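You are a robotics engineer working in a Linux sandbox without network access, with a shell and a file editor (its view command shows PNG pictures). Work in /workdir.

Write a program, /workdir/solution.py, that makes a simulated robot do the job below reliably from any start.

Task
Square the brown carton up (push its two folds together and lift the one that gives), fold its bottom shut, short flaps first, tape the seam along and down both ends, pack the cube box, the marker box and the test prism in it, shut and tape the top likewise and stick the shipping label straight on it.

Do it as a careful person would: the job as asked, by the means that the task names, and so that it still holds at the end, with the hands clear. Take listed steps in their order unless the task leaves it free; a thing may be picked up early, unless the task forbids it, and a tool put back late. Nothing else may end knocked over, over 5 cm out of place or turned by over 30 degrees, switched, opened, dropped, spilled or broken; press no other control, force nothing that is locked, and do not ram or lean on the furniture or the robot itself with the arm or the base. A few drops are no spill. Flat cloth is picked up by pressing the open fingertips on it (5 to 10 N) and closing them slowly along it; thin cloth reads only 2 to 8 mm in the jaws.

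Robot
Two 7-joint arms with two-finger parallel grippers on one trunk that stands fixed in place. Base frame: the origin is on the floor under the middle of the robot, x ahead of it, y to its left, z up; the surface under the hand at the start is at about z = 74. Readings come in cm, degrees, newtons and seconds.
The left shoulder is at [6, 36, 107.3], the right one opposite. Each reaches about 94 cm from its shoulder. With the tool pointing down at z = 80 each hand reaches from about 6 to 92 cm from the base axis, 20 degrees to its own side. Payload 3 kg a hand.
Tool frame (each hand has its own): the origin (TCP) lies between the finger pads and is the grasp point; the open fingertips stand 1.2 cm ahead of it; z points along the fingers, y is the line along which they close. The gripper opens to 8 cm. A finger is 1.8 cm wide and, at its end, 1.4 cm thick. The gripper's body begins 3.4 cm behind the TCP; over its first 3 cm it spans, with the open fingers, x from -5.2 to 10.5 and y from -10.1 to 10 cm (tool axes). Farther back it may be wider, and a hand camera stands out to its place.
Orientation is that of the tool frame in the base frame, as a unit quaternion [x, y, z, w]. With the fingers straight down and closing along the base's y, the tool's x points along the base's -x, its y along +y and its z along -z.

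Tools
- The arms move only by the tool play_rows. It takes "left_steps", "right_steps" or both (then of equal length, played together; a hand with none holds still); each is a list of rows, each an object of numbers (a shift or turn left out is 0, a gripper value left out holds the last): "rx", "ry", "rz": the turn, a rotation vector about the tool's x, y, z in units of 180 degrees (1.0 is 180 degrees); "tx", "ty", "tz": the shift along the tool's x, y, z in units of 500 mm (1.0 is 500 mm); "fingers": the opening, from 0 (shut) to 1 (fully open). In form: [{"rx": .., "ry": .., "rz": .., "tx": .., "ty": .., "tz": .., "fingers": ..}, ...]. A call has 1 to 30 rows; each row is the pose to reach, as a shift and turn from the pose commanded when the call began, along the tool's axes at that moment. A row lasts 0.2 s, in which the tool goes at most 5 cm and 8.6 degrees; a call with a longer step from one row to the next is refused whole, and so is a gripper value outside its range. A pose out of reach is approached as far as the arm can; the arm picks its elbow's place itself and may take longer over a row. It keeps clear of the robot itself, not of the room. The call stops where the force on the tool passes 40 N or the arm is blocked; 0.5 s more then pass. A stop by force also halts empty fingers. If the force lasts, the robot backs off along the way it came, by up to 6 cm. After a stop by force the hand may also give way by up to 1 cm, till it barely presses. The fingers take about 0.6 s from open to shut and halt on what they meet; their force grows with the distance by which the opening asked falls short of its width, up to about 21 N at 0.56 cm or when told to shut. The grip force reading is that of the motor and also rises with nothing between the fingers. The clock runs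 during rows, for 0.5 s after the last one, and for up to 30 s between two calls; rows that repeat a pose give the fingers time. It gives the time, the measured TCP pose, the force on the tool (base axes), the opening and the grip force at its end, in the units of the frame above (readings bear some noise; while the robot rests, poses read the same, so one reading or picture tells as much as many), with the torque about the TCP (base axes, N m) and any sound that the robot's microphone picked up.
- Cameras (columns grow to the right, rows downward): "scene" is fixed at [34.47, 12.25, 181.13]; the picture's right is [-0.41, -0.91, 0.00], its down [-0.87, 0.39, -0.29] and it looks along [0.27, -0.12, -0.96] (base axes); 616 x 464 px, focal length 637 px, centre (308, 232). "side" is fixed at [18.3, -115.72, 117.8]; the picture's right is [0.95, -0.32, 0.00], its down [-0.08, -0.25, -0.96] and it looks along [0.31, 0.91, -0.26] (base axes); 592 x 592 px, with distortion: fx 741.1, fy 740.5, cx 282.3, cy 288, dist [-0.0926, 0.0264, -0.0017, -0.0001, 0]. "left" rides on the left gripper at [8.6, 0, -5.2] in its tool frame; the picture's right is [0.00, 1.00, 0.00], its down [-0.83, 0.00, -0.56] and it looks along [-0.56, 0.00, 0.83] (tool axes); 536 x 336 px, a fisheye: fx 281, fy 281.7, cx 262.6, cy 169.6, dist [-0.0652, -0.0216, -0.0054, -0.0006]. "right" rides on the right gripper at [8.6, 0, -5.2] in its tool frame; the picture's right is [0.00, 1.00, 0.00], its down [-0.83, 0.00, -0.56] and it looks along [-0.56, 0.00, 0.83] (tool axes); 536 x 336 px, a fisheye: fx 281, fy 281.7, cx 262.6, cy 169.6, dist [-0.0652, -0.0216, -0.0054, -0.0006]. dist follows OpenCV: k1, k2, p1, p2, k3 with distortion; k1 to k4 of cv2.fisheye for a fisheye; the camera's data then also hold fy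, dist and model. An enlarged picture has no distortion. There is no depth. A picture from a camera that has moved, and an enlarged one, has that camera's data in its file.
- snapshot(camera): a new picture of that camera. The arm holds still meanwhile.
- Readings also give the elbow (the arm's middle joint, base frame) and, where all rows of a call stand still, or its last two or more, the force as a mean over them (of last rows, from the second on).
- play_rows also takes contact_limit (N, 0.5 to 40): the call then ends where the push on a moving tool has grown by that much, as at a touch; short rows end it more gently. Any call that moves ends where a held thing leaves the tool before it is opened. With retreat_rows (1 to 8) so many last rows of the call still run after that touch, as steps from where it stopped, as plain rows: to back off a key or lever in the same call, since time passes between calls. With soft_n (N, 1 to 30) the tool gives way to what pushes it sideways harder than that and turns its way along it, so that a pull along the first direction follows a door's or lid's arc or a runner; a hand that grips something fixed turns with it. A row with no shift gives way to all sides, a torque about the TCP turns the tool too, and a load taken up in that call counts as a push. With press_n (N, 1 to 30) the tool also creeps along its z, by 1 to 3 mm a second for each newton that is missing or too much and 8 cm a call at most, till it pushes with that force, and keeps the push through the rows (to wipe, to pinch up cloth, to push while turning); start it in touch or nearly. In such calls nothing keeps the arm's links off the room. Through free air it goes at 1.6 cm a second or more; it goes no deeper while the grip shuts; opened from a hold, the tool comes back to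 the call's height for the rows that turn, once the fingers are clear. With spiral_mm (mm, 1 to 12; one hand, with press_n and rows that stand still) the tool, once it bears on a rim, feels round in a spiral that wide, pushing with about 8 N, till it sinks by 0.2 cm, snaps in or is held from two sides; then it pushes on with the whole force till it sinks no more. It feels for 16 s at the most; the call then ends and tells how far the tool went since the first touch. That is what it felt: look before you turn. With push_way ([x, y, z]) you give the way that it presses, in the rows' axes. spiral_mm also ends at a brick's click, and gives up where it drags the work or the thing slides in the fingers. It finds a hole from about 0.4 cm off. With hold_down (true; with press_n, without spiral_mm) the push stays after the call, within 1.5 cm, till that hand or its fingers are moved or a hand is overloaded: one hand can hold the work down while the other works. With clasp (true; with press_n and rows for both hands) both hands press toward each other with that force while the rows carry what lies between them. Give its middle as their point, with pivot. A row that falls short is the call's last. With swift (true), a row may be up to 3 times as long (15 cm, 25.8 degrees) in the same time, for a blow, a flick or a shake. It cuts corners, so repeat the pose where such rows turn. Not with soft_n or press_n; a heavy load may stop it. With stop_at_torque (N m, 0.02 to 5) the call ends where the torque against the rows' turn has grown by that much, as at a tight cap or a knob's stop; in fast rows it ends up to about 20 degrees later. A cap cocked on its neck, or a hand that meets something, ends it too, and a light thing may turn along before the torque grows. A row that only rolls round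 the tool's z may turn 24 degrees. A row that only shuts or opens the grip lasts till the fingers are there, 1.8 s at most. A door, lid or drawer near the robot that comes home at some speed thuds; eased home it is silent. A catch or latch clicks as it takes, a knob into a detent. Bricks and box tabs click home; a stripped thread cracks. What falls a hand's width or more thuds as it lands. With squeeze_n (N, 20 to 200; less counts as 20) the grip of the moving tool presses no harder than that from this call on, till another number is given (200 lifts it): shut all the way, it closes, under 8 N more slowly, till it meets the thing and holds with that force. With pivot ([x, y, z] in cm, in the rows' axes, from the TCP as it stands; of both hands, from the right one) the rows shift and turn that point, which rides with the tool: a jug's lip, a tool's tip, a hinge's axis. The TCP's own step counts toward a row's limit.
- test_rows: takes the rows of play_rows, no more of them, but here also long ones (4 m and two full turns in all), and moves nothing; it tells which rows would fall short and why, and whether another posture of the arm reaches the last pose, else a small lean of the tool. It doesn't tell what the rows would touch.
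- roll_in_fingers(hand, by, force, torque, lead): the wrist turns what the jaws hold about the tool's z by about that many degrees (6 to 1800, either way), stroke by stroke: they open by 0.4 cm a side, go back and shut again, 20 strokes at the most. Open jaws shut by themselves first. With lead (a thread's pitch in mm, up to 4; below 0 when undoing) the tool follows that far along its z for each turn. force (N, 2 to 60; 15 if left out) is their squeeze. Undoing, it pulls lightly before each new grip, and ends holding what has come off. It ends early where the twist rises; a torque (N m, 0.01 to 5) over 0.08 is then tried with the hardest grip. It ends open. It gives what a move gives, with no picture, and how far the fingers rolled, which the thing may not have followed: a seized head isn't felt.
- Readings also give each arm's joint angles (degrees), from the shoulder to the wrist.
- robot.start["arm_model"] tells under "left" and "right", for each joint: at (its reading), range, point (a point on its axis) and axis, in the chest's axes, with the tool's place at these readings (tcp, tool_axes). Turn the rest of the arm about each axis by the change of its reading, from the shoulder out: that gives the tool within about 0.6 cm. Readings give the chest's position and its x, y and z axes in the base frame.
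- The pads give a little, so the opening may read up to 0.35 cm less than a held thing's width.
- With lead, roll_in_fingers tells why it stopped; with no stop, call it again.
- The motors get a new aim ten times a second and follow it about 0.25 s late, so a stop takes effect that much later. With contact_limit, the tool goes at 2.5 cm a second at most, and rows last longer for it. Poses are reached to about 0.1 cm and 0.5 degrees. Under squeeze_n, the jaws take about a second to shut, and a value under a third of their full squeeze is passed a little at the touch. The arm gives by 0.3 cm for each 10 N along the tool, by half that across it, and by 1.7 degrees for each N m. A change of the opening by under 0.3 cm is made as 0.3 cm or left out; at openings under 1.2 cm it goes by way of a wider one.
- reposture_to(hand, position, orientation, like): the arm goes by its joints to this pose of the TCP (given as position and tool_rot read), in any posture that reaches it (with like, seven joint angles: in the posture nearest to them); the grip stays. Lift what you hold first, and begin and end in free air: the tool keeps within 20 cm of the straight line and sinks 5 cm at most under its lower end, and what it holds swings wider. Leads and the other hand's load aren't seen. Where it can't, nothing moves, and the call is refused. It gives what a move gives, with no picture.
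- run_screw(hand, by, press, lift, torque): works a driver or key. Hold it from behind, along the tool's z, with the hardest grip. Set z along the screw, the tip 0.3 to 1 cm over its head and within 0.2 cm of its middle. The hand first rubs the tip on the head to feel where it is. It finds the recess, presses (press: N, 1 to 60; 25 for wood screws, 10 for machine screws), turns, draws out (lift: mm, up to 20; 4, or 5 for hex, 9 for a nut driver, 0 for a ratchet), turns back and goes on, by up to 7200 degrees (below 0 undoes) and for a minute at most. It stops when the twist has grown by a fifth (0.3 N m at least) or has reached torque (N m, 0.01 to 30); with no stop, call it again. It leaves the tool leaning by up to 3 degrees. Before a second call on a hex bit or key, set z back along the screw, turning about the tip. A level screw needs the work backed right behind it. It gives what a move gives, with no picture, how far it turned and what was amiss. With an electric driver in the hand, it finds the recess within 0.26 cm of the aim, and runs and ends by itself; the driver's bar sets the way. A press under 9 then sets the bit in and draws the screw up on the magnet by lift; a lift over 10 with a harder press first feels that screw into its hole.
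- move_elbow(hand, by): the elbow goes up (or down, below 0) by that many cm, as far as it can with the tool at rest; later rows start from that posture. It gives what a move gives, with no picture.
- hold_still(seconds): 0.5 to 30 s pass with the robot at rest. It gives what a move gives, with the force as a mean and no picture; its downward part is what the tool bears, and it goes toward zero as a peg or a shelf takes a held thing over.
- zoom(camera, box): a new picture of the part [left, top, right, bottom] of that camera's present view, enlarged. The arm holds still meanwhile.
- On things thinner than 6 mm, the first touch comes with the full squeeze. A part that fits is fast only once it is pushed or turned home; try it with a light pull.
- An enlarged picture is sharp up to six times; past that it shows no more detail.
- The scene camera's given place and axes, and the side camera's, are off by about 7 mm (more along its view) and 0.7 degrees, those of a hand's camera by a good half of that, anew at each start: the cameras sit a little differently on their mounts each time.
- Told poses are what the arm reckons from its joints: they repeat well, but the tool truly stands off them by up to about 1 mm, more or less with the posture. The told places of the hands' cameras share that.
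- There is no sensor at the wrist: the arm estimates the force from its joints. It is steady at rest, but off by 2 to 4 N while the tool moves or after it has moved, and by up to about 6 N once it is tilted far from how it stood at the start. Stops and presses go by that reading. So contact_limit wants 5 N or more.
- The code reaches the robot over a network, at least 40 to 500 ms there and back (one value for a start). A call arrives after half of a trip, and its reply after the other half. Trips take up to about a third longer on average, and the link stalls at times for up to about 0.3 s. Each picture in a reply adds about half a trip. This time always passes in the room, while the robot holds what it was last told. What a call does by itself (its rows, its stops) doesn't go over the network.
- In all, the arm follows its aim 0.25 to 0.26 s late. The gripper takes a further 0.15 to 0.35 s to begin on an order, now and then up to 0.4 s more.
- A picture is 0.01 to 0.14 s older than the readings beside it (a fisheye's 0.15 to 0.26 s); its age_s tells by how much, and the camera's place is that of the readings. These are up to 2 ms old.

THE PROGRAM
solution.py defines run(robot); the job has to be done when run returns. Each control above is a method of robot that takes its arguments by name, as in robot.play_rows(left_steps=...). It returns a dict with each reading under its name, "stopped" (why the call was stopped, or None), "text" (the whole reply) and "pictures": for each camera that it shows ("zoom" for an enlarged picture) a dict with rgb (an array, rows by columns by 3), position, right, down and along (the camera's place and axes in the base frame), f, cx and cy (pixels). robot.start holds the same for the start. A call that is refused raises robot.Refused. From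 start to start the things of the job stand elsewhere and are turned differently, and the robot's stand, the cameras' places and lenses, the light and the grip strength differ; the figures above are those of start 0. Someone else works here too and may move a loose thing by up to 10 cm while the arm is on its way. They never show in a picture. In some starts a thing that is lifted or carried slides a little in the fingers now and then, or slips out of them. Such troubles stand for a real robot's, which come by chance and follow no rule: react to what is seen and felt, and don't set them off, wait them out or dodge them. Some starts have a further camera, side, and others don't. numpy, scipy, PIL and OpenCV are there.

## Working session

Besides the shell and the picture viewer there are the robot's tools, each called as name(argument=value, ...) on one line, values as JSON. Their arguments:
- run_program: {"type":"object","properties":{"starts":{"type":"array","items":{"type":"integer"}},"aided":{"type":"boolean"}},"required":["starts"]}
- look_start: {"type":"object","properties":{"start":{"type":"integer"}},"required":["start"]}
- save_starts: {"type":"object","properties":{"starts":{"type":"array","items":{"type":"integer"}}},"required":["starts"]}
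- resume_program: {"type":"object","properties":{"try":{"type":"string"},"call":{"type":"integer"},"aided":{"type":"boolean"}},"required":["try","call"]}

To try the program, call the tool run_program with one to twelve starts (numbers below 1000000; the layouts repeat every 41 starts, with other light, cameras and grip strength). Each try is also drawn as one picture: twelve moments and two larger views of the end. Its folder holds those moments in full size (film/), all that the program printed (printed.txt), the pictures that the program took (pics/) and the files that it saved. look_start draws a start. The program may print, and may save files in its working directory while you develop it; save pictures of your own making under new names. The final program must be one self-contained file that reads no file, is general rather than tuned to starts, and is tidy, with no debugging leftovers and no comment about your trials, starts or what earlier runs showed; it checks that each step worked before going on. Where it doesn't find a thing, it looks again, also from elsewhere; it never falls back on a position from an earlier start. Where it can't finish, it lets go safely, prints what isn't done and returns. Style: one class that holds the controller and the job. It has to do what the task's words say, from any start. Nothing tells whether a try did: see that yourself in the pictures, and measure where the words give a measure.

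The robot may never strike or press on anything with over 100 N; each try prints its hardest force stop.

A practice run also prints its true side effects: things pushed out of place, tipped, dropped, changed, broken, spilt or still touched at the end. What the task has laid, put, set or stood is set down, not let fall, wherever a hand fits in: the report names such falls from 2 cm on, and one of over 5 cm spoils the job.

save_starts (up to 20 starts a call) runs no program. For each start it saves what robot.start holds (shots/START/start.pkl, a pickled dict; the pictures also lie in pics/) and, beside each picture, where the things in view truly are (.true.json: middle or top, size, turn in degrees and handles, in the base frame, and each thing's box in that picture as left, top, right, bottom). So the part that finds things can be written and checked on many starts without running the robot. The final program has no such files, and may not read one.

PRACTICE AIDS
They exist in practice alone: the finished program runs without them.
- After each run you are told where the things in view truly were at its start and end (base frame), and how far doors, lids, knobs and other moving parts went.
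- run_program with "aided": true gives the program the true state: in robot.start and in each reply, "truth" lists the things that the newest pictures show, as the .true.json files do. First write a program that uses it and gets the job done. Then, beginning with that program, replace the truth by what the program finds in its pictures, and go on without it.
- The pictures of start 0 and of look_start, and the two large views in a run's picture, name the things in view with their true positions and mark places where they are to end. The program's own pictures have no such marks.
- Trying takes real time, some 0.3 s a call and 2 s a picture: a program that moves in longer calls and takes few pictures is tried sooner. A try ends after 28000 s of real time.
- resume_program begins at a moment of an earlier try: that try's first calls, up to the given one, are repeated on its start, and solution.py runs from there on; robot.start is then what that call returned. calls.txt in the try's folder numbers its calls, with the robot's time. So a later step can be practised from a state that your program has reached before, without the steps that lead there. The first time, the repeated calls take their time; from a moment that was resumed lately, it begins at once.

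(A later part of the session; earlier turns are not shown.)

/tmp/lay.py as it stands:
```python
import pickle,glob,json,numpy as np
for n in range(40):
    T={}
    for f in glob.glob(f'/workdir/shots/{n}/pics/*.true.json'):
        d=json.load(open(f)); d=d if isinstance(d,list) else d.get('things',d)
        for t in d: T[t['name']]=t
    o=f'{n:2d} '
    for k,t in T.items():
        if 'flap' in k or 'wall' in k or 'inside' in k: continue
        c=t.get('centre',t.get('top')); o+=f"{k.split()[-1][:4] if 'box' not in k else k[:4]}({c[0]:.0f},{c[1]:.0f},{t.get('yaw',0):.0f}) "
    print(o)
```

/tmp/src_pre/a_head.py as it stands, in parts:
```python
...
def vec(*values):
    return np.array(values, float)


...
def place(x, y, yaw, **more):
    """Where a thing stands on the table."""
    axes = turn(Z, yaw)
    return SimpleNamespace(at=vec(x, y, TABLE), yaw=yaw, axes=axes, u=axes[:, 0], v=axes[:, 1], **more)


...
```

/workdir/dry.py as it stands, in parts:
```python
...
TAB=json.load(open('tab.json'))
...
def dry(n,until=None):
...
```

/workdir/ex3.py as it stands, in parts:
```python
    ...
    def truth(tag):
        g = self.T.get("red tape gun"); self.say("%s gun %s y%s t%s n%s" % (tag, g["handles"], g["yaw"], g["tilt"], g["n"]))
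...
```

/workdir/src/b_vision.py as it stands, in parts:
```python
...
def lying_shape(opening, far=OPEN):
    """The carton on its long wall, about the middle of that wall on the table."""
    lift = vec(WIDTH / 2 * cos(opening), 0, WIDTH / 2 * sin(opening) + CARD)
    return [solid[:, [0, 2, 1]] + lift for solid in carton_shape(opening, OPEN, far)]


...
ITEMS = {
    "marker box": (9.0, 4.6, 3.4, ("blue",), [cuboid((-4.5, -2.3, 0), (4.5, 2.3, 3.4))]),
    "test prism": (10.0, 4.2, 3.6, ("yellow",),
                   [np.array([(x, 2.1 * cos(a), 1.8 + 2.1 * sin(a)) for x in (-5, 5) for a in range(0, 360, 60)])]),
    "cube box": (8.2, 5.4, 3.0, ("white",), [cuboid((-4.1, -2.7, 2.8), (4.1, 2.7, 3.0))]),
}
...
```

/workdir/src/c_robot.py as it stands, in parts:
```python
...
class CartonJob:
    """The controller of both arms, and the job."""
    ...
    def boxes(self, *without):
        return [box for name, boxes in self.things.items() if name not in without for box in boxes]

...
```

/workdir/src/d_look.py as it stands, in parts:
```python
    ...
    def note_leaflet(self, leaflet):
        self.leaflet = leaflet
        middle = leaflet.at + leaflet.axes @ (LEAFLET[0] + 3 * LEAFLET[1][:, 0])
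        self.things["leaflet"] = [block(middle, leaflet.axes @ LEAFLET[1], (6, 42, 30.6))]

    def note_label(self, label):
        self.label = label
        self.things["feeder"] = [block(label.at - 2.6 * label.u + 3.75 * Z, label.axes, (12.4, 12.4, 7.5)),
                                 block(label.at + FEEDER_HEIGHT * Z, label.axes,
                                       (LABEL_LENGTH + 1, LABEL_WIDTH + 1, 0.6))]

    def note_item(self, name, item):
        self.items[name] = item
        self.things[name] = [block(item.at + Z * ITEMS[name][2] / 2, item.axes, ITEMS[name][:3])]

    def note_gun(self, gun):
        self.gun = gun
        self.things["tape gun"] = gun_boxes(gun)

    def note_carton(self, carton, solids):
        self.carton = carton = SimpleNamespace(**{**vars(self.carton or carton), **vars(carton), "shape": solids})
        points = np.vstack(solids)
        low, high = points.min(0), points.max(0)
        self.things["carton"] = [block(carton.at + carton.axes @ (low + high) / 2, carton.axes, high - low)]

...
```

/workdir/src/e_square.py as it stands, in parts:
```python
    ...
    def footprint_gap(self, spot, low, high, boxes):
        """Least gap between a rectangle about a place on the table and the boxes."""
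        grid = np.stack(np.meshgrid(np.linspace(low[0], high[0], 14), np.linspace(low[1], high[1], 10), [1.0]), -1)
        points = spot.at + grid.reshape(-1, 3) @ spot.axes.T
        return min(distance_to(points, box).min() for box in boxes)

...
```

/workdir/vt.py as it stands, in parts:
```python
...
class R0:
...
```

```bash
cd /workdir && cat src/e_square.py
```

```text
    # ------------------------------------------------------------ making room

    def footprint_gap(self, spot, low, high, boxes):
        """Least gap between a rectangle about a place on the table and the boxes."""
        grid = np.stack(np.meshgrid(np.linspace(low[0], high[0], 14), np.linspace(low[1], high[1], 10), [1.0]), -1)
        points = spot.at + grid.reshape(-1, 3) @ spot.axes.T
        return min(distance_to(points, box).min() for box in boxes)

    def choose_station(self):
        """Where the carton is folded, taped and packed: in easy reach, clear of all else."""
        boxes = self.boxes("carton")

        def cost(spot):
            x, y, _ = spot.at
            crowd = 16.5 - min(distance_to(spot.at + Z, box) for box in boxes)
            home = 16 - min(distance_to(spot.at + Z, box) for box in gun_boxes(self.gun_home))
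            behind = 23 - (self.leaflet.at - spot.at) @ self.leaflet.u if self.leaflet else 0
            edge = self.near_edge + 14 - x
            reach = (x - 54) ** 2 / 60 + ((x - 54) / 7) ** 4 + (y + 13 - 0.75 * max(x - 54, 0)) ** 2 / 30
            return sum(max(lack, 0) ** 2 for lack in (crowd, home, behind / 2, edge / 2)) + reach

        rows = self.near_edge + np.arange(10.5, 32, 1.5)
        self.station = min((place(x, y, STATION_YAW) for x in rows for y in range(-19, -4, 2)), key=cost)

    def squaring_cost(self, flat, boxes):
        """How much the things about it are in the way of squaring the carton up at that place."""
        hands = [self.backstop(flat, 3), shifted(self.backstop(flat, 25), -1.5 * flat.u),
                 shifted(self.cradle(flat, 2), 2.7 * flat.u), self.cradle(flat, 25)]
        wall = flat.at + np.array([(-11.5 - h, v, h) for h in (3, 7.5) for v in np.linspace(-13, 13, 9)]) @ flat.axes.T
        gaps = (hand_gap(hands, boxes) - 1.2, self.footprint_gap(flat, (-11, -13.2), (27, 13.2), boxes) - 0.5,
                min(distance_to(wall, box).min() for box in boxes) - 1)
        overhang = self.near_edge - 3 - min((flat.at + flat.axes @ (u, -13, 0))[0] for u in (-11, 27))
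        return sum(min(gap, 0) ** 2 for gap in gaps) + max(overhang, 0) ** 2 / 10 + max(abs(flat.yaw + 82) - 24, 0) / 5

    def best_flat_place(self, boxes):
        """The place for the flat carton that costs least, with the way to it, and that cost."""
        now = self.carton
        middle = now.at + 8 * now.u

        def between(goal, share):
            yaw = now.yaw + (goal.yaw - now.yaw) * share
            return place(*(middle + (goal.at + 8 * goal.u - middle) * share - 8 * turn(Z, yaw)[:, 0])[:2], yaw)

        def cost(goal):
            return (self.squaring_cost(goal, boxes) + 0.15 + np.linalg.norm(goal.at + 8 * goal.u - middle) / 60
                    + abs(goal.yaw - now.yaw) / 200)

        goals = [place(x, y, yaw) for x in self.near_edge + np.arange(12, 32, 3) for y in range(-22, 1, 3)
                 for yaw in range(-100, -55, 10)]
        ranked = sorted(((cost(goal), i) for i, goal in enumerate(goals)))[:25]
        options = [(self.squaring_cost(now, boxes), [])]
        for value, i in ranked:
            way = [between(goals[i], share) for share in np.linspace(0, 1, 7)[1:]]
            swept = min(self.footprint_gap(spot, (-11, -13.2), (27, 13.2), boxes) for spot in way)
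            options.append((value + max(-swept, 0) ** 2, way))
        return min(options, key=lambda option: option[0])

    def make_room(self):
        """Slide the tape gun aside, and the flat carton to a free place if the work needs that."""
        self.bring_gun_to(self.gun_place())
        self.choose_station()
        self.look_at_lying(2)
        for _ in range(3):
            way = self.best_flat_place(self.boxes("carton"))[1]
            if not way:
                return
            self.attempt(self.drag_flat, way)
            self.look_at_lying(2)
            if self.squaring_cost(self.carton, self.boxes("carton")) < 0.8:
                return

    def drag_flat(self, way):
        """Press both hands on the flat carton and take it along the way."""
        def path(along, across, camera):
            steps = [(self.carton, 12), (self.carton, 2), *((flat, 0.3) for flat in [self.carton, *way])]
            return [(flat.at + flat.axes @ (along, across, height + TIP), frame(-Z, x=flat.axes @ camera), 4)
                    for flat, height in steps]

        choices = [{"left": path(along, across, left), "right": path(21, across, right)}
                   for along, across in ((-5, 0), (-5, -9), (-5, 9))
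                   for left, right in ((-Y, -Y), (-X, -Y), (-Y, X), (-X, X))]
        choices.sort(key=lambda paths: -min(1.0, hand_gap(sum(paths.values(), []), self.boxes("carton"))))
        paths = self.first_in_reach(choices)
        self.prepare(paths)
        self.move(**stretch(paths, 1, 2))
        self.move(step=0.5, **stretch(paths, 2, 3))
        self.move(step=1.2, swing=4, **stretch(paths, 3, None))
        self.withdraw(left=10 * Z, right=10 * Z)
        self.note_carton(way[-1], lying_shape(2))

    # ------------------------------------------------------------ squaring up

    @staticmethod
    def backstop(flat, lean):
        """The left fingertips on the table against the fold that stays down."""
        axes = frame(leaning(-flat.u, lean), x=-flat.u)
        return flat.at - flat.u * LENGTH / 2 + Z * (0.25 + 1.8 * sin(lean)) + axes @ (0.9, 0, -TIP), axes, 5

    @staticmethod
    def cradle(flat, opening):
        """The outer right finger at the fold that lifts; from half way up, the inner one bears on the top wall."""
        axes = frame(leaning(flat.u, np.interp(opening, (45, 75), (22, 6.2))), y=-flat.u)
        push = np.interp(opening, (14, 45, 80, 95), (1.5, 0.15, 0.15, 0))
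        press = np.interp(opening, (62, 78, 86, 105), (0, 0.6, 0.6, 0.15))
        tip = flat.at + flat.u * (LENGTH / 2 + WIDTH * cos(opening) - push) + Z * (0.1 + WIDTH * sin(opening) - press)
        return tip + axes @ (0, 2, -TIP), axes, 4

    def square_up(self):
        """Open the carton, and take it past square for long enough that it stays square."""
        for _ in range(5):
            if self.carton.opening > 84:
                return
            self.attempt(self.open_walls)
            self.note_carton(self.carton, lying_shape(90) + lying_shape(60))
            self.look_at_lying(88, 55, 20)
        if self.carton.opening < 78:
            raise RuntimeError("the carton does not stay square")

    def open_walls(self):
        flat = self.carton
        start = 2 if flat.opening < 5 else flat.opening
        first = np.linspace(start, 88, 28)
        beside = shifted(self.cradle(flat, start),
                         flat.u * np.interp(start, (14, 45), (2.7, 1.4)) + Z * 0.6 * (start > 62))
        right = [shifted(beside, 12 * Z), shifted(beside, 2 * Z), beside,
                 *(self.cradle(flat, a) for a in (start, *first))]
        past = [self.cradle(flat, a) for a in np.linspace(88, 133, 16)]
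        stop = [shifted(self.backstop(flat, np.interp(a, (14, 50), (3, 25))),
                        -flat.u * np.interp(a, (78, 88), (0, 0.5)))
                for a in (start, *first)]
        outside = shifted(stop[0], -0.6 * flat.u)
        left = [shifted(outside, 12 * Z - 3 * flat.u), shifted(outside, 2 * Z - 0.5 * flat.u), outside] + stop
        away = [shifted(stop[-1], Z - flat.u), shifted(stop[-1], 5 * Z - 3 * flat.u),
                (stop[-1][0] + 22 * Z - 13 * flat.u, self.backstop(flat, 10)[1])]
        self.prepare({"left": left + away, "right": right + right[-1:] * 3 + past})
        self.move(left=left[:2], right=right[:2])
        self.move(step=0.6, left=left[2:3], right=right[2:3])
        self.move(step=0.4, left=left[3:4], right=right[3:4])
        self.move(step=1, left=left[4:], right=right[4:])
        self.move(step=2, left=away)
        self.move(step=1, right=past)
        self.wait(30)
        self.move(step=1, right=[shifted(self.cradle(flat, a), Z * np.interp(a, (92, 110), (0.55, 0)))
                                 for a in np.linspace(133, 88, 14)])
        self.withdraw(right=7 * Z + flat.u)

    # ------------------------------------------------------------ moving the carton between both hands

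    @staticmethod
    def clasp_paths(start, goal, roll, tilts):
        """Both hands' poses to take the carton to the goal between the pads of their outer fingers.

        They press the end walls under the upper edge; to roll the carton toward its y, at the corner toward its -y.
        """
        middle = np.vstack(start.shape[::3]).mean(0)
        hull = np.vstack(start.shape) - middle
        top = np.vstack(start.shape[::3])[:, 2].max() - middle[2]
        lean, spot = (24, vec(0, 1.4 - WIDTH / 2, top - 1.5)) if roll else (17, vec(0, 0, top - 1.6))
        paths, up = {}, 1 if roll else 0
        for hand, out, tilt, camera in zip(HANDS, (-X, X), tilts, (1, -1)):
            tool = turn(X, tilt) @ frame(leaning(out, lean), x=camera * Y)
            pad = tool @ (0, 4 * np.sign(tool[:, 1] @ out), TIP)

            def pose(share, lift, off):
                axes = turn(Z, start.yaw + wrap(goal.yaw - start.yaw) * share) @ turn(X, -roll * share)
                at = (start.at + start.axes @ middle) * (1 - share) ** 2 + goal.at * share * (2 - share)
                at[2] = TABLE - (hull @ axes.T)[:, 2].min() + lift
                return at + axes @ (spot + out * (LENGTH / 2 + CARD + off) - pad), axes @ tool, 8

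            paths[hand] = [shifted(pose(0, 0, 2), 7 * Z), pose(0, 0, 1.5), pose(0, 0, 0.7), pose(0, 0, -SQUEEZE),
                           *(pose(share, up, -SQUEEZE) for share in np.linspace(0, 1, 13)),
                           pose(1, 0, -SQUEEZE), pose(1, 0, 1.2), shifted(pose(1, 0, 2), 7 * Z)]
        return paths

    def clasp(self, goals, shape_then, roll, tilts):
        """Take the carton to whichever of the goals suits the arms best."""
        start = self.carton
        choices = [(goal, self.clasp_paths(start, goal, roll, pair)) for goal in goals for pair in tilts]
        goal, paths = choices[self.prepare(*(paths for _, paths in choices))]
        self.move(step=2, **stretch(paths, 0, 3))
        before = self.force("left") - self.force("right")
        self.move(step=0.3, rest=3, **stretch(paths, 3, 4))
        if (self.force("left") - self.force("right") - before) @ start.u > -6:
            raise Stopped("the hands did not meet the carton")
        self.move(step=1.2, swing=4, **stretch(paths, 4, -3))
        self.move(step=0.3, **stretch(paths, -3, -2))
        self.move(step=0.6, rest=0, **stretch(paths, -2, -1))
        self.note_carton(place(*goal.at[:2], goal.yaw), shape_then)
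        self.move(step=2.5, rest=0, **stretch(paths, -1, None))

    def standing_paths(self, lying, far):
        """Ways for a hand that pinches the upper flap at the end toward -y to stand the carton on its other end."""
        goal, half = self.station, WIDTH / 2 * sin(lying.opening) + CARD
        middle = lying.at + Z * half + lying.u * WIDTH / 2 * cos(lying.opening)
        pinch = vec(WIDTH / 2 * cos(lying.opening), -11.3, half - CARD / 2)
        hull = cuboid((-11.4, -WALL / 2 - FLAP, -half), (11.4, hinge_height(far) - WALL / 2, half))

        def path(dip, camera):
            def pose(share, lift):
                axes = turn(Z, lying.yaw + wrap(goal.yaw - lying.yaw) * share ** 2) @ turn(X, -90 * min(1, share * 1.2))
                at = middle + (goal.at - middle) * share ** 2
                at[2] = TABLE - (hull @ axes.T)[:, 2].min() + lift
                return at + axes @ pinch, axes @ turn(X, -dip * max(0, 1 - share * 3)) @ frame(Y, x=camera)

            grasp = pose(0, 0)
            before = shifted(grasp, -5 * grasp[1][:, 2])
            return [shifted(before, 4 * Z), before, grasp,
                    *(pose(share, 1.5 * min(1, share * 4)) for share in np.linspace(0, 1, 13)[1:]), pose(1, 0)]

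        return [{"right": path(dip, camera)} for dip in (10, 22) for camera in (-X, X)]

    def pinch_and_stand(self, far):
        choices = self.standing_paths(self.carton, far)
        poses = choices[self.prepare(*choices)]["right"]
        self.move(step=2, right=[(*pose, 4.5) for pose in poses[:3]])
        self.grip(right=0)
        if self.opening("right") > 0.05:
            self.move(step=1.5, swing=4, right=poses[3:-1])
            self.move(step=0.4, right=poses[-1:])
            self.note_carton(self.station, upright_shape(90, far, OPEN))
        self.grip(right=3)
        self.withdraw(right=-7 * self.aim["right"][1][:, 2])

    def place_to_stand_up(self, far):
        """The lying carton, turned on the spot just so far that the right hand gets at its end with ease.

        It isn't shifted, as that would fold it up again.
        """
        carton = self.carton
        spots = [place(*carton.at[:2], yaw, opening=carton.opening)
                 for yaw in (carton.yaw, -55, -40, -25, -10) if yaw == carton.yaw or yaw > carton.yaw + 8]
        return next((spot for spot in spots
                     if min(self.plan(**paths)[0] for paths in self.standing_paths(spot, far)) < 6.5),
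                    spots[-1])

    def turn_lying(self, yaw):
        self.attempt(self.clasp, [place(*self.carton.at[:2], yaw)], self.carton.shape, 0, ((0, 0), (0, 25), (-20, 25)))

    def stand_up(self, far):
        """Stand the lying carton at the station, on its end toward +y, whose flaps are as given."""
        for _ in range(7):
            sagged = self.carton.opening < 70
            yaw = min(self.carton.yaw, -60) if sagged else self.place_to_stand_up(far).yaw
            if abs(yaw - self.carton.yaw) > 8:
                self.turn_lying(yaw)
            elif sagged:
                self.square_up()
            else:
                self.attempt(self.pinch_and_stand, far)
                if self.seen(self.look_at_upright, far, OPEN):
                    self.lower = far
                    return
            self.look_at_lying(88, 60, far=far)
        raise RuntimeError("the carton could not be stood up")

    def turn_over(self):
        """Lay the carton on its side, taped end away from the right hand, and stand it on that end."""
        for _ in range(3):
            x, y, _ = self.station.at
            goals = [place(min(x, max(58, self.near_edge + 13)), min(y, -14), yaw) for yaw in (-35, -50, -68)]
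            self.attempt(self.clasp, goals, lying_shape(90, SHUT), 90, ((25, 78),))
            if self.seen(self.look_at_lying, 90, far=SHUT):
                return self.stand_up(SHUT)
            self.look_at_upright(OPEN, SHUT)
        raise RuntimeError("the carton could not be turned over")
```

```bash
cd /workdir && cat > fz.py <<'E'
"""dry runs on random layouts: python fz.py FIRST LAST"""
import dry,lay,sys
from dry import *
def layout(n):
    r=np.random.default_rng(n); U=r.uniform; e=round(U(31,52),1); o=r.choice([0,0,5,10]); j=CartonJob(R0(0))
    def gap(spot,lo,hi): return j.footprint_gap(spot,lo,hi,j.boxes())
    while 1:
        j.things={}; leaf=place(e+U(37,50),o+U(-31,-4),U(-10,10)); j.note_leaflet(leaf)
        g=place(e+U(8,20),o+U(-58,-41),U(-30,30)); j.note_gun(g)
        c=place(e+U(9,30),o+U(-16,-2),r.normal(-88,18) if U()<.7 else U(-145,0))
        if not 49<c.at[0]<74 or gap(c,(-11,-13.2),(27,13.2))<1 or min((c.at+c.axes@(u,v,0))[0] for u in(-11,27) for v in(-13,13))<e-4: continue
        j.carton=None; j.note_carton(c,lying_shape(2))
        l=place(e+U(21,46),o+U(9,32),U(-130,-50)-90)
        if not 56<l.at[0]<91 or gap(l,(-9,-6.2),(6,6.2))<2: continue
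        j.note_label(l); T={}
        for k in ITEMS:
            for _ in range(50):
                p=place(e+U(2,38),o+U(0,38),U(-180,180)); h=vec(*ITEMS[k][:2])/2
                if p.at[0]<85 and gap(p,-h,h)>1.5: j.note_item(k,p); T[k]=dict(centre=list(p.at),yaw=p.yaw-90*(k=='test prism')); break
        if len(T)==3: break
    T.update({'red tape gun':dict(handles=[list(g.at)],yaw=g.yaw),'brown carton':dict(centre=list(c.at),yaw=c.yaw),'shipping label':dict(centre=list(l.at),yaw=l.yaw+90)})
    TAB[str(n)]=[e,47+o,-77+o,*leaf.at[:2],leaf.yaw]
    return T
def describe(n):
    T=layout(n); return f"{TAB[str(n)][:2]} leaf{np.round(TAB[str(n)][3:]).astype(int)} "+' '.join(f"{k.split()[-1][:3] if k[0] in 'rbs' else k[:3]}{np.round([*(t.get('centre') or t['handles'][0])[:2],t['yaw']]).astype(int)}" for k,t in T.items())
dry.truth=lambda n: layout(n) if n>=1000 else lay.truth(n)
if __name__=='__main__':
    for n in range(int(sys.argv[1]),int(sys.argv[2])): dry.dry(n)
E
export OMP_NUM_THREADS=1; (python fz.py 1000 1090 > v/fz0.txt 2>&1 &); (python fz.py 1100 1190 > v/fz1.txt 2>&1 &); ./mk final; cp -r src old/src_083; sleep 100; cat v/fz0.txt v/fz1.txt | cut -c1-400
```

```text
Traceback (most recent call last):
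  File "/workdir/fz.py", line 28, in <module>
    for n in range(int(sys.argv[1]),int(sys.argv[2])): dry.dry(n)
                                                       ^^^^^^^
AttributeError: 'function' object has no attribute 'dry'
Traceback (most recent call last):
  File "/workdir/fz.py", line 28, in <module>
    for n in range(int(sys.argv[1]),int(sys.argv[2])): dry.dry(n)
                                                       ^^^^^^^
AttributeError: 'function' object has no attribute 'dry'
```

```bash
cd /workdir && sed -i 's/^import dry,lay,sys/import dry as DRY,lay,sys/; s/^dry.truth=/DRY.truth=/; s/dry.dry(n)/dry(n)/' fz.py && export OMP_NUM_THREADS=1; (python fz.py 1000 1080 > v/fz0.txt 2>&1 &); (python fz.py 1100 1180 > v/fz1.txt 2>&1 &); sleep 90; cat v/fz0.txt v/fz1.txt | cut -c1-400
```

```text
1000 xe 41.9 st [ 55.4 -11. ] legs 154 cpu 48 pack:DRAG cube [-6.  4.] 0
1100 xe 35.1 st [ 54.6 -13. ] legs 151 cpu 43 square:open_walls left ball24 feeder -1 | pack:DRAG cube [-3. -2.] 0
1101 xe 49.7 st [61.7 -7. ] legs 155 cpu 41 pack:DRAG test [0. 3.] 0
```

run_program(starts=[81,122,84,90,94,104,112,117,93,95,106,121])

```text
start 81: the program ran to its end; ended at 1373 s after 504 calls; force stops 0; side effects: none; picture: runs/084_start81/film.png
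truly, at the start (base frame, cm): brown carton middle [55.0, 7.3, 74.2], turned -74.0 degrees; cube box middle [43.2, 25.7, 75.5], turned -100.0 degrees; brown carton inside top [50.7, 6.0, 82.3], turned -74.0 degrees; marker box middle [44.2, 44.8, 75.7], turned 163.0 degrees; test prism middle [53.4, 26.2, 75.8], turned -44.0 degrees; shipping label middle [60.2, 40.5, 81.5], turned -80.0 degrees; brown carton left wall middle [54.2, 10.1, 74.8], turned to 2.0 degrees (shut 90.0, open 0.0); brown carton back wall middle [59.5, -8.1, 75.1], turned to 178.0 degrees (shut 90.0, open 0.0); brown carton front top flap middle [63.8, 9.8, 74.2], turned to 0.0 degrees (shut 90.0, open 0.0); brown carton left top flap middle [62.6, 12.6, 74.8], turned to 0.0 degrees (shut 90.0, open 0.0); brown carton front bottom flap middle [46.3, 4.7, 74.2], turned to 0.0 degrees (shut 90.0, open 0.0); brown carton left bottom flap middle [45.8, 7.7, 74.8], turned to 0.0 degrees (shut 90.0, open 0.0); brown carton back top flap middle [68.3, -5.5, 75.1], turned to 0.0 degrees (shut 90.0, open 0.0); brown carton back bottom flap middle [50.7, -10.6, 75.1], turned to 0.0 degrees (shut 90.0, open 0.0); brown carton right wall middle [60.3, -11.0, 74.5], turned to 2.0 degrees (shut 90.0, open 0.0); brown carton right top flap middle [68.7, -8.5, 74.5], turned to -0.0 degrees (shut 90.0, open 0.0)
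truly, at the end (base frame, cm): brown carton middle [58.9, -12.3, 79.3], turned -72.0 degrees; cube box middle [48.2, -7.3, 76.2], turned 19.0 degrees; brown carton inside top [51.1, -14.7, 74.8], turned -72.0 degrees; marker box middle [50.8, -15.1, 76.1], turned -170.0 degrees; test prism middle [50.5, -14.5, 79.6], turned -85.0 degrees; shipping label middle [54.9, -13.5, 84.5], turned -163.0 degrees; brown carton right top flap middle [53.2, -21.8, 83.9], turned to 89.9 degrees (shut 90.0, open 0.0); brown carton back top flap middle [47.3, -16.5, 84.3], turned to 89.9 degrees (shut 90.0, open 0.0); brown carton left top flap middle [49.1, -8.2, 83.9], turned to 89.9 degrees (shut 90.0, open 0.0); brown carton left wall middle [47.8, -4.3, 79.2], turned to 88.2 degrees (shut 90.0, open 0.0); brown carton right wall middle [54.6, -25.6, 79.2], turned to 88.2 degrees (shut 90.0, open 0.0); brown carton back wall middle [43.5, -17.7, 79.2], turned to 91.8 degrees (shut 90.0, open 0.0); brown carton front top flap middle [55.0, -13.5, 84.3], turned to 90.2 degrees (shut 90.0, open 0.0); red tape gun middle [57.6, -41.8, 76.9], turned 8.0 degrees
truly, parts that move: brown carton left wall turns from 90 (shut) to 0 (open) degrees: 2 at the start, 2 to 135 on the way, 88.2 at the end; brown carton back wall turns from 90 (shut) to 0 (open) degrees: 178 at the start, 45 to 178 on the way, 91.8 at the end; brown carton front top flap turns from 90 (shut) to 0 (open) degrees: 0 at the start, -92.9 to 90.3 on the way, 90.2 at the end; brown carton left top flap turns from 90 (shut) to 0 (open) degrees: 0 at the start, -0.1 to 139.5 on the way, 89.9 at the end; brown carton front bottom flap turns from 90 (shut) to 0 (open) degrees: 0 at the start, -89.4 to 90.3 on the way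, 89.9 at the end; brown carton left bottom flap turns from 90 (shut) to 0 (open) degrees: 0 at the start, 0 to 150.8 on the way, 89.7 at the end; brown carton back top flap turns from 90 (shut) to 0 (open) degrees: 0 at the start, -89.3 to 90.3 on the way, 89.9 at the end; brown carton back bottom flap turns from 90 (shut) to 0 (open) degrees: 0 at the start, -95.1 to 90.3 on the way, 89.9 at the end
The carton is packed, taped and labelled.

start 122: the program ran to its end; ended at 1698 s after 654 calls; force stops 1, the hardest at 42 N; side effects: none; picture: runs/084_start122/film.png
truly, at the start (base frame, cm): brown carton middle [55.0, 7.3, 74.2], turned -74.0 degrees; cube box middle [43.2, 25.7, 75.5], turned -100.0 degrees; brown carton inside top [50.7, 6.0, 82.3], turned -74.0 degrees; marker box middle [44.2, 44.8, 75.7], turned 163.0 degrees; test prism middle [53.4, 26.2, 75.8], turned -44.0 degrees; shipping label middle [60.2, 40.5, 81.5], turned -80.0 degrees; label feeder middle [62.7, 40.9, 77.7], turned -80.0 degrees; brown carton back top flap middle [68.3, -5.5, 75.1], turned to 0.0 degrees (shut 90.0, open 0.0); brown carton back wall middle [59.5, -8.1, 75.1], turned to 178.0 degrees (shut 90.0, open 0.0); brown carton front top flap middle [63.8, 9.8, 74.2], turned to 0.0 degrees (shut 90.0, open 0.0); brown carton left top flap middle [62.6, 12.6, 74.8], turned to 0.0 degrees (shut 90.0, open 0.0); brown carton right top flap middle [68.7, -8.5, 74.5], turned to -0.0 degrees (shut 90.0, open 0.0); brown carton left wall middle [54.2, 10.1, 74.8], turned to 2.0 degrees (shut 90.0, open 0.0); brown carton right wall middle [60.3, -11.0, 74.5], turned to 2.0 degrees (shut 90.0, open 0.0); leaflet middle [90.6, -3.6, 87.3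], turned -92.0 degrees; brown carton back bottom flap middle [50.7, -10.6, 75.1], turned to 0.0 degrees (shut 90.0, open 0.0)
truly, at the end (base frame, cm): brown carton middle [64.9, -2.0, 79.3], turned -66.0 degrees; cube box middle [53.3, 1.6, 76.2], turned 26.0 degrees; brown carton inside top [57.5, -5.4, 74.8], turned -66.0 degrees; marker box middle [56.7, -5.9, 76.1], turned -163.0 degrees; test prism middle [55.8, -5.7, 79.6], turned -74.0 degrees; shipping label middle [61.2, -3.7, 84.5], turned -156.0 degrees; brown carton left top flap middle [54.7, 0.9, 83.9], turned to 89.9 degrees (shut 90.0, open 0.0); brown carton back top flap middle [53.9, -7.5, 84.3], turned to 89.9 degrees (shut 90.0, open 0.0); brown carton left wall middle [52.9, 4.6, 79.2], turned to 88.1 degrees (shut 90.0, open 0.0); brown carton front top flap middle [61.2, -3.7, 84.3], turned to 90.2 degrees (shut 90.0, open 0.0); brown carton back wall middle [50.2, -9.2, 79.2], turned to 91.9 degrees (shut 90.0, open 0.0); red tape gun middle [57.3, -41.8, 76.9], turned 8.0 degrees; brown carton right top flap middle [60.4, -12.1, 83.9], turned to 90.1 degrees (shut 90.0, open 0.0); brown carton left bottom flap middle [54.7, 0.9, 74.6], turned to 89.7 degrees (shut 90.0, open 0.0)
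truly, parts that move: brown carton back top flap turns from 90 (shut) to 0 (open) degrees: 0 at the start, -88.7 to 90.3 on the way, 89.9 at the end; brown carton back wall turns from 90 (shut) to 0 (open) degrees: 178 at the start, 45 to 178 on the way, 91.9 at the end; brown carton front top flap turns from 90 (shut) to 0 (open) degrees: 0 at the start, -92.2 to 90.3 on the way, 90.2 at the end; brown carton left top flap turns from 90 (shut) to 0 (open) degrees: 0 at the start, 0 to 139.4 on the way, 89.9 at the end; brown carton right top flap turns from 90 (shut) to 0 (open) degrees: -0 at the start, -2.3 to 151 on the way, 90.1 at the end; brown carton left wall turns from 90 (shut) to 0 (open) degrees: 2 at the start, 2 to 135 on the way, 88.1 at the end; brown carton right wall turns from 90 (shut) to 0 (open) degrees: 2 at the start, 2 to 135 on the way, 88.1 at the end; brown carton back bottom flap turns from 90 (shut) to 0 (open) degrees: 0 at the start, -94.3 to 90.3 on the way, 89.9 at the end
The carton is packed, taped and labelled.

start 84: the program ran to its end; ended at 1375 s after 571 calls; force stops 0; side effects: none; picture: runs/084_start84/film.png
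truly, at the start (base frame, cm): brown carton middle [50.3, -9.2, 74.2], turned -108.0 degrees; cube box middle [36.7, 33.3, 75.5], turned 165.0 degrees; brown carton inside top [46.1, -7.8, 82.3], turned -108.0 degrees; marker box middle [45.9, 14.4, 75.7], turned 22.0 degrees; test prism middle [33.2, 14.3, 75.8], turned -94.0 degrees; shipping label middle [58.0, 20.0, 81.5], turned -90.0 degrees; leaflet middle [81.4, -17.0, 87.3], turned -90.0 degrees; label feeder middle [60.6, 20.0, 77.7], turned -90.0 degrees; brown carton left top flap middle [59.6, -9.1, 74.8], turned to 0.0 degrees (shut 90.0, open 0.0); brown carton front top flap middle [59.0, -12.1, 74.2], turned to 0.0 degrees (shut 90.0, open 0.0); brown carton left wall middle [51.3, -6.4, 74.8], turned to 2.0 degrees (shut 90.0, open 0.0); brown carton back top flap middle [54.0, -27.3, 75.1], turned to 0.0 degrees (shut 90.0, open 0.0); brown carton right top flap middle [52.7, -30.0, 74.5], turned to -0.0 degrees (shut 90.0, open 0.0); brown carton back wall middle [45.3, -24.4, 75.1], turned to 178.0 degrees (shut 90.0, open 0.0); brown carton left bottom flap middle [43.0, -3.6, 74.8], turned to 0.0 degrees (shut 90.0, open 0.0); brown carton right wall middle [44.4, -27.3, 74.5], turned to 2.0 degrees (shut 90.0, open 0.0)
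truly, at the end (base frame, cm): brown carton middle [54.4, -12.7, 79.3], turned -71.0 degrees; cube box middle [44.0, -7.8, 76.2], turned -159.0 degrees; brown carton inside top [46.7, -15.4, 74.8], turned -71.0 degrees; marker box middle [46.0, -15.8, 76.2], turned -172.0 degrees; test prism middle [46.4, -15.6, 79.8], turned -81.0 degrees; shipping label middle [50.4, -14.2, 84.5], turned -161.0 degrees; brown carton right top flap middle [49.0, -22.4, 83.9], turned to 89.9 degrees (shut 90.0, open 0.0); brown carton back top flap middle [43.0, -17.2, 84.3], turned to 89.9 degrees (shut 90.0, open 0.0); brown carton left top flap middle [44.5, -8.9, 83.9], turned to 89.9 degrees (shut 90.0, open 0.0); brown carton left wall middle [43.1, -5.1, 79.2], turned to 88.1 degrees (shut 90.0, open 0.0); brown carton back wall middle [39.1, -18.5, 79.2], turned to 91.9 degrees (shut 90.0, open 0.0); brown carton right wall middle [50.5, -26.2, 79.2], turned to 88.1 degrees (shut 90.0, open 0.0); brown carton front top flap middle [50.6, -14.0, 84.3], turned to 90.2 degrees (shut 90.0, open 0.0); red tape gun middle [44.6, -48.2, 76.9], turned 6.0 degrees; brown carton right bottom flap middle [49.0, -22.4, 74.6], turned to 89.7 degrees (shut 90.0, open 0.0)
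truly, parts that move: brown carton left top flap turns from 90 (shut) to 0 (open) degrees: 0 at the start, 0 to 139.4 on the way, 89.9 at the end; brown carton front top flap turns from 90 (shut) to 0 (open) degrees: 0 at the start, -91.9 to 90.3 on the way, 90.2 at the end; brown carton left wall turns from 90 (shut) to 0 (open) degrees: 2 at the start, 2 to 135 on the way, 88.1 at the end; brown carton back top flap turns from 90 (shut) to 0 (open) degrees: 0 at the start, -89.5 to 90.3 on the way, 89.9 at the end; brown carton right top flap turns from 90 (shut) to 0 (open) degrees: -0 at the start, -2.5 to 149.9 on the way, 89.9 at the end; brown carton back wall turns from 90 (shut) to 0 (open) degrees: 178 at the start, 45 to 178 on the way, 91.9 at the end; brown carton left bottom flap turns from 90 (shut) to 0 (open) degrees: 0 at the start, 0 to 150.8 on the way, 89.7 at the end; brown carton right wall turns from 90 (shut) to 0 (open) degrees: 2 at the start, 2 to 135 on the way, 88.1 at the end
The carton is packed, taped and labelled.

start 90: the program ran to its end; ended at 1420 s after 529 calls; force stops 0; side effects: none; picture: runs/084_start90/film.png
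truly, at the start (base frame, cm): brown carton middle [65.5, -2.5, 74.2], turned -79.0 degrees; cube box middle [48.7, 12.9, 75.5], turned 38.0 degrees; brown carton inside top [61.1, -3.3, 82.3], turned -79.0 degrees; marker box middle [63.4, 21.2, 75.7], turned 15.0 degrees; test prism middle [52.7, 30.3, 75.8], turned -159.0 degrees; shipping label middle [75.9, 18.3, 81.5], turned -78.0 degrees; brown carton back bottom flap middle [59.5, -19.9, 75.1], turned to 0.0 degrees (shut 90.0, open 0.0); brown carton right bottom flap middle [60.4, -22.8, 74.5], turned to -0.0 degrees (shut 90.0, open 0.0); brown carton front bottom flap middle [56.5, -4.2, 74.2], turned to 0.0 degrees (shut 90.0, open 0.0); brown carton back wall middle [68.4, -18.2, 75.1], turned to 178.0 degrees (shut 90.0, open 0.0); brown carton left bottom flap middle [56.4, -1.2, 74.8], turned to 0.0 degrees (shut 90.0, open 0.0); brown carton right wall middle [69.0, -21.2, 74.5], turned to 2.0 degrees (shut 90.0, open 0.0); brown carton left wall middle [64.9, 0.4, 74.8], turned to 2.0 degrees (shut 90.0, open 0.0); label feeder middle [78.5, 18.8, 77.7], turned -78.0 degrees; brown carton back top flap middle [77.4, -16.5, 75.1], turned to 0.0 degrees (shut 90.0, open 0.0); brown carton right top flap middle [77.6, -19.6, 74.5], turned to -0.0 degrees (shut 90.0, open 0.0)
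truly, at the end (base frame, cm): brown carton middle [59.4, -13.0, 79.3], turned -74.0 degrees; cube box middle [49.4, -7.7, 76.2], turned 15.0 degrees; brown carton inside top [51.5, -15.3, 74.8], turned -74.0 degrees; marker box middle [51.0, -15.9, 76.4], turned -176.0 degrees; test prism middle [50.5, -17.1, 79.9], turned -83.0 degrees; shipping label middle [55.3, -14.3, 84.5], turned -163.0 degrees; brown carton right top flap middle [53.5, -22.4, 83.9], turned to 89.9 degrees (shut 90.0, open 0.0); brown carton back top flap middle [47.7, -16.9, 84.3], turned to 89.9 degrees (shut 90.0, open 0.0); brown carton left top flap middle [49.7, -8.7, 83.9], turned to 89.9 degrees (shut 90.0, open 0.0); brown carton left wall middle [48.4, -4.8, 79.2], turned to 88.2 degrees (shut 90.0, open 0.0); brown carton right wall middle [54.7, -26.3, 79.2], turned to 88.2 degrees (shut 90.0, open 0.0); brown carton back wall middle [43.8, -18.1, 79.2], turned to 91.8 degrees (shut 90.0, open 0.0); brown carton front top flap middle [55.5, -14.1, 84.3], turned to 90.2 degrees (shut 90.0, open 0.0); brown carton right bottom flap middle [53.5, -22.4, 74.6], turned to 89.7 degrees (shut 90.0, open 0.0)
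truly, parts that move: brown carton back bottom flap turns from 90 (shut) to 0 (open) degrees: 0 at the start, -94.3 to 90.3 on the way, 89.9 at the end; brown carton right bottom flap turns from 90 (shut) to 0 (open) degrees: -0 at the start, -0 to 150.6 on the way, 89.7 at the end; brown carton front bottom flap turns from 90 (shut) to 0 (open) degrees: 0 at the start, -89.9 to 90.3 on the way, 89.9 at the end; brown carton back wall turns from 90 (shut) to 0 (open) degrees: 178 at the start, 45 to 178 on the way, 91.8 at the end; brown carton left bottom flap turns from 90 (shut) to 0 (open) degrees: 0 at the start, 0 to 150 on the way, 89.7 at the end; brown carton right wall turns from 90 (shut) to 0 (open) degrees: 2 at the start, 2 to 135 on the way, 88.2 at the end; brown carton left wall turns from 90 (shut) to 0 (open) degrees: 2 at the start, 2 to 135 on the way, 88.2 at the end; brown carton back top flap turns from 90 (shut) to 0 (open) degrees: 0 at the start, -89.4 to 90.3 on the way, 89.9 at the end
The carton is packed, taped and labelled.

start 94: the program ran to its end; ended at 1332 s after 541 calls; force stops 0; side effects: none; picture: runs/084_start94/film.png
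truly, at the start (base frame, cm): brown carton middle [67.5, 3.0, 74.2], turned -90.0 degrees; cube box middle [79.8, 41.9, 75.5], turned 153.0 degrees; brown carton inside top [63.0, 3.0, 82.3], turned -90.0 degrees; marker box middle [83.8, 18.6, 75.7], turned 168.0 degrees; test prism middle [56.5, 31.6, 75.8], turned 146.0 degrees; shipping label middle [83.0, 30.0, 81.5], turned -90.0 degrees; brown carton back bottom flap middle [58.4, -13.0, 75.1], turned to 0.0 degrees (shut 90.0, open 0.0); brown carton right bottom flap middle [58.8, -16.0, 74.5], turned to -0.0 degrees (shut 90.0, open 0.0); brown carton back wall middle [67.5, -13.0, 75.1], turned to 178.0 degrees (shut 90.0, open 0.0); brown carton right wall middle [67.5, -16.0, 74.5], turned to 2.0 degrees (shut 90.0, open 0.0); brown carton front bottom flap middle [58.4, 3.0, 74.2], turned to 0.0 degrees (shut 90.0, open 0.0); brown carton left bottom flap middle [58.8, 6.0, 74.8], turned to 0.0 degrees (shut 90.0, open 0.0); brown carton back top flap middle [76.6, -13.0, 75.1], turned to 0.0 degrees (shut 90.0, open 0.0); brown carton right top flap middle [76.2, -16.0, 74.5], turned to -0.0 degrees (shut 90.0, open 0.0); brown carton left wall middle [67.5, 6.0, 74.8], turned to 2.0 degrees (shut 90.0, open 0.0); red tape gun middle [69.9, -38.3, 76.9], turned 5.0 degrees
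truly, at the end (base frame, cm): brown carton middle [62.4, -11.2, 79.2], turned -74.0 degrees; cube box middle [52.5, -6.0, 76.2], turned 15.0 degrees; brown carton inside top [54.5, -13.5, 74.8], turned -74.0 degrees; marker box middle [54.0, -13.9, 76.2], turned 7.0 degrees; test prism middle [53.9, -13.6, 79.7], turned 97.0 degrees; shipping label middle [58.2, -12.5, 84.5], turned -164.0 degrees; brown carton right top flap middle [56.5, -20.6, 83.9], turned to 90.1 degrees (shut 90.0, open 0.0); brown carton back top flap middle [50.7, -15.2, 84.3], turned to 89.9 degrees (shut 90.0, open 0.0); brown carton left top flap middle [52.7, -6.9, 83.9], turned to 89.9 degrees (shut 90.0, open 0.0); brown carton right wall middle [57.8, -24.5, 79.2], turned to 88.1 degrees (shut 90.0, open 0.0); brown carton front top flap middle [58.5, -12.4, 84.3], turned to 90.2 degrees (shut 90.0, open 0.0); brown carton back wall middle [46.8, -16.3, 79.2], turned to 91.9 degrees (shut 90.0, open 0.0); brown carton left wall middle [51.4, -3.0, 79.2], turned to 88.1 degrees (shut 90.0, open 0.0); brown carton right bottom flap middle [56.5, -20.6, 74.6], turned to 89.7 degrees (shut 90.0, open 0.0); brown carton back bottom flap middle [50.7, -15.2, 74.2], turned to 89.9 degrees (shut 90.0, open 0.0)
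truly, parts that move: brown carton back bottom flap turns from 90 (shut) to 0 (open) degrees: 0 at the start, -94.7 to 90.3 on the way, 89.9 at the end; brown carton right bottom flap turns from 90 (shut) to 0 (open) degrees: -0 at the start, -0 to 151.7 on the way, 89.7 at the end; brown carton back wall turns from 90 (shut) to 0 (open) degrees: 178 at the start, 45 to 178 on the way, 91.9 at the end; brown carton right wall turns from 90 (shut) to 0 (open) degrees: 2 at the start, 2 to 135 on the way, 88.1 at the end; brown carton front bottom flap turns from 90 (shut) to 0 (open) degrees: 0 at the start, -90.1 to 90.4 on the way, 90 at the end; brown carton left bottom flap turns from 90 (shut) to 0 (open) degrees: 0 at the start, 0 to 152.8 on the way, 89.7 at the end; brown carton back top flap turns from 90 (shut) to 0 (open) degrees: 0 at the start, -89.5 to 90.3 on the way, 89.9 at the end; brown carton right top flap turns from 90 (shut) to 0 (open) degrees: -0 at the start, -4.3 to 150.2 on the way, 90.1 at the end
The carton is packed, taped and labelled.

start 104: the program ran to its end; ended at 1580 s after 623 calls; force stops 0; side effects: none; picture: runs/084_start104/film.png
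truly, at the start (base frame, cm): brown carton middle [67.5, -6.6, 74.2], turned -76.0 degrees; cube box middle [66.2, 31.8, 75.5], turned 22.0 degrees; brown carton inside top [63.2, -7.7, 82.3], turned -76.0 degrees; marker box middle [65.3, 15.8, 75.7], turned 45.0 degrees; test prism middle [52.5, 6.0, 75.8], turned 10.0 degrees; shipping label middle [90.2, 13.3, 81.5], turned -51.0 degrees; brown carton back bottom flap middle [62.4, -24.3, 75.1], turned to 0.0 degrees (shut 90.0, open 0.0); brown carton right bottom flap middle [63.5, -27.2, 74.5], turned to -0.0 degrees (shut 90.0, open 0.0); brown carton back wall middle [71.3, -22.2, 75.1], turned to 178.0 degrees (shut 90.0, open 0.0); brown carton front bottom flap middle [58.6, -8.8, 74.2], turned to 0.0 degrees (shut 90.0, open 0.0); brown carton left bottom flap middle [58.3, -5.8, 74.8], turned to 0.0 degrees (shut 90.0, open 0.0); brown carton right wall middle [72.0, -25.1, 74.5], turned to 2.0 degrees (shut 90.0, open 0.0); brown carton left wall middle [66.8, -3.7, 74.8], turned to 2.0 degrees (shut 90.0, open 0.0); brown carton back top flap middle [80.2, -20.0, 75.1], turned to 0.0 degrees (shut 90.0, open 0.0); brown carton right top flap middle [80.5, -23.0, 74.5], turned to -0.0 degrees (shut 90.0, open 0.0); brown carton front top flap middle [76.4, -4.5, 74.2], turned to 0.0 degrees (shut 90.0, open 0.0)
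truly, at the end (base frame, cm): brown carton middle [64.7, -13.2, 79.3], turned -76.0 degrees; cube box middle [55.2, -7.4, 76.2], turned 16.0 degrees; brown carton inside top [56.8, -15.2, 74.8], turned -76.0 degrees; marker box middle [56.3, -15.9, 76.3], turned 2.0 degrees; test prism middle [55.5, -17.4, 79.8], turned -84.0 degrees; shipping label middle [60.7, -14.6, 84.5], turned -166.0 degrees; brown carton left top flap middle [55.2, -8.6, 83.9], turned to 89.9 degrees (shut 90.0, open 0.0); brown carton right top flap middle [58.5, -22.4, 83.9], turned to 89.9 degrees (shut 90.0, open 0.0); brown carton back top flap middle [52.9, -16.7, 84.3], turned to 89.9 degrees (shut 90.0, open 0.0); brown carton left wall middle [54.1, -4.6, 79.2], turned to 88.1 degrees (shut 90.0, open 0.0); brown carton right wall middle [59.6, -26.3, 79.2], turned to 88.1 degrees (shut 90.0, open 0.0); brown carton front top flap middle [60.8, -14.2, 84.3], turned to 90.2 degrees (shut 90.0, open 0.0); brown carton back wall middle [49.0, -17.7, 79.2], turned to 91.9 degrees (shut 90.0, open 0.0); brown carton left bottom flap middle [55.2, -8.6, 74.6], turned to 89.7 degrees (shut 90.0, open 0.0)
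truly, parts that move: brown carton back bottom flap turns from 90 (shut) to 0 (open) degrees: 0 at the start, -94.2 to 90.3 on the way, 89.9 at the end; brown carton right bottom flap turns from 90 (shut) to 0 (open) degrees: -0 at the start, -0.1 to 162.3 on the way, 89.7 at the end; brown carton back wall turns from 90 (shut) to 0 (open) degrees: 178 at the start, 45 to 178 on the way, 91.9 at the end; brown carton front bottom flap turns from 90 (shut) to 0 (open) degrees: 0 at the start, -90.5 to 90.4 on the way, 90 at the end; brown carton left bottom flap turns from 90 (shut) to 0 (open) degrees: 0 at the start, 0 to 151.9 on the way, 89.7 at the end; brown carton right wall turns from 90 (shut) to 0 (open) degrees: 2 at the start, 2 to 135 on the way, 88.1 at the end; brown carton left wall turns from 90 (shut) to 0 (open) degrees: 2 at the start, 2 to 135 on the way, 88.1 at the end; brown carton back top flap turns from 90 (shut) to 0 (open) degrees: 0 at the start, -89.1 to 90.3 on the way, 89.9 at the end
The carton is packed, taped and labelled.

start 112: the program ran to its end; ended at 1585 s after 630 calls; force stops 0; side effects: none; picture: runs/084_start112/film.png
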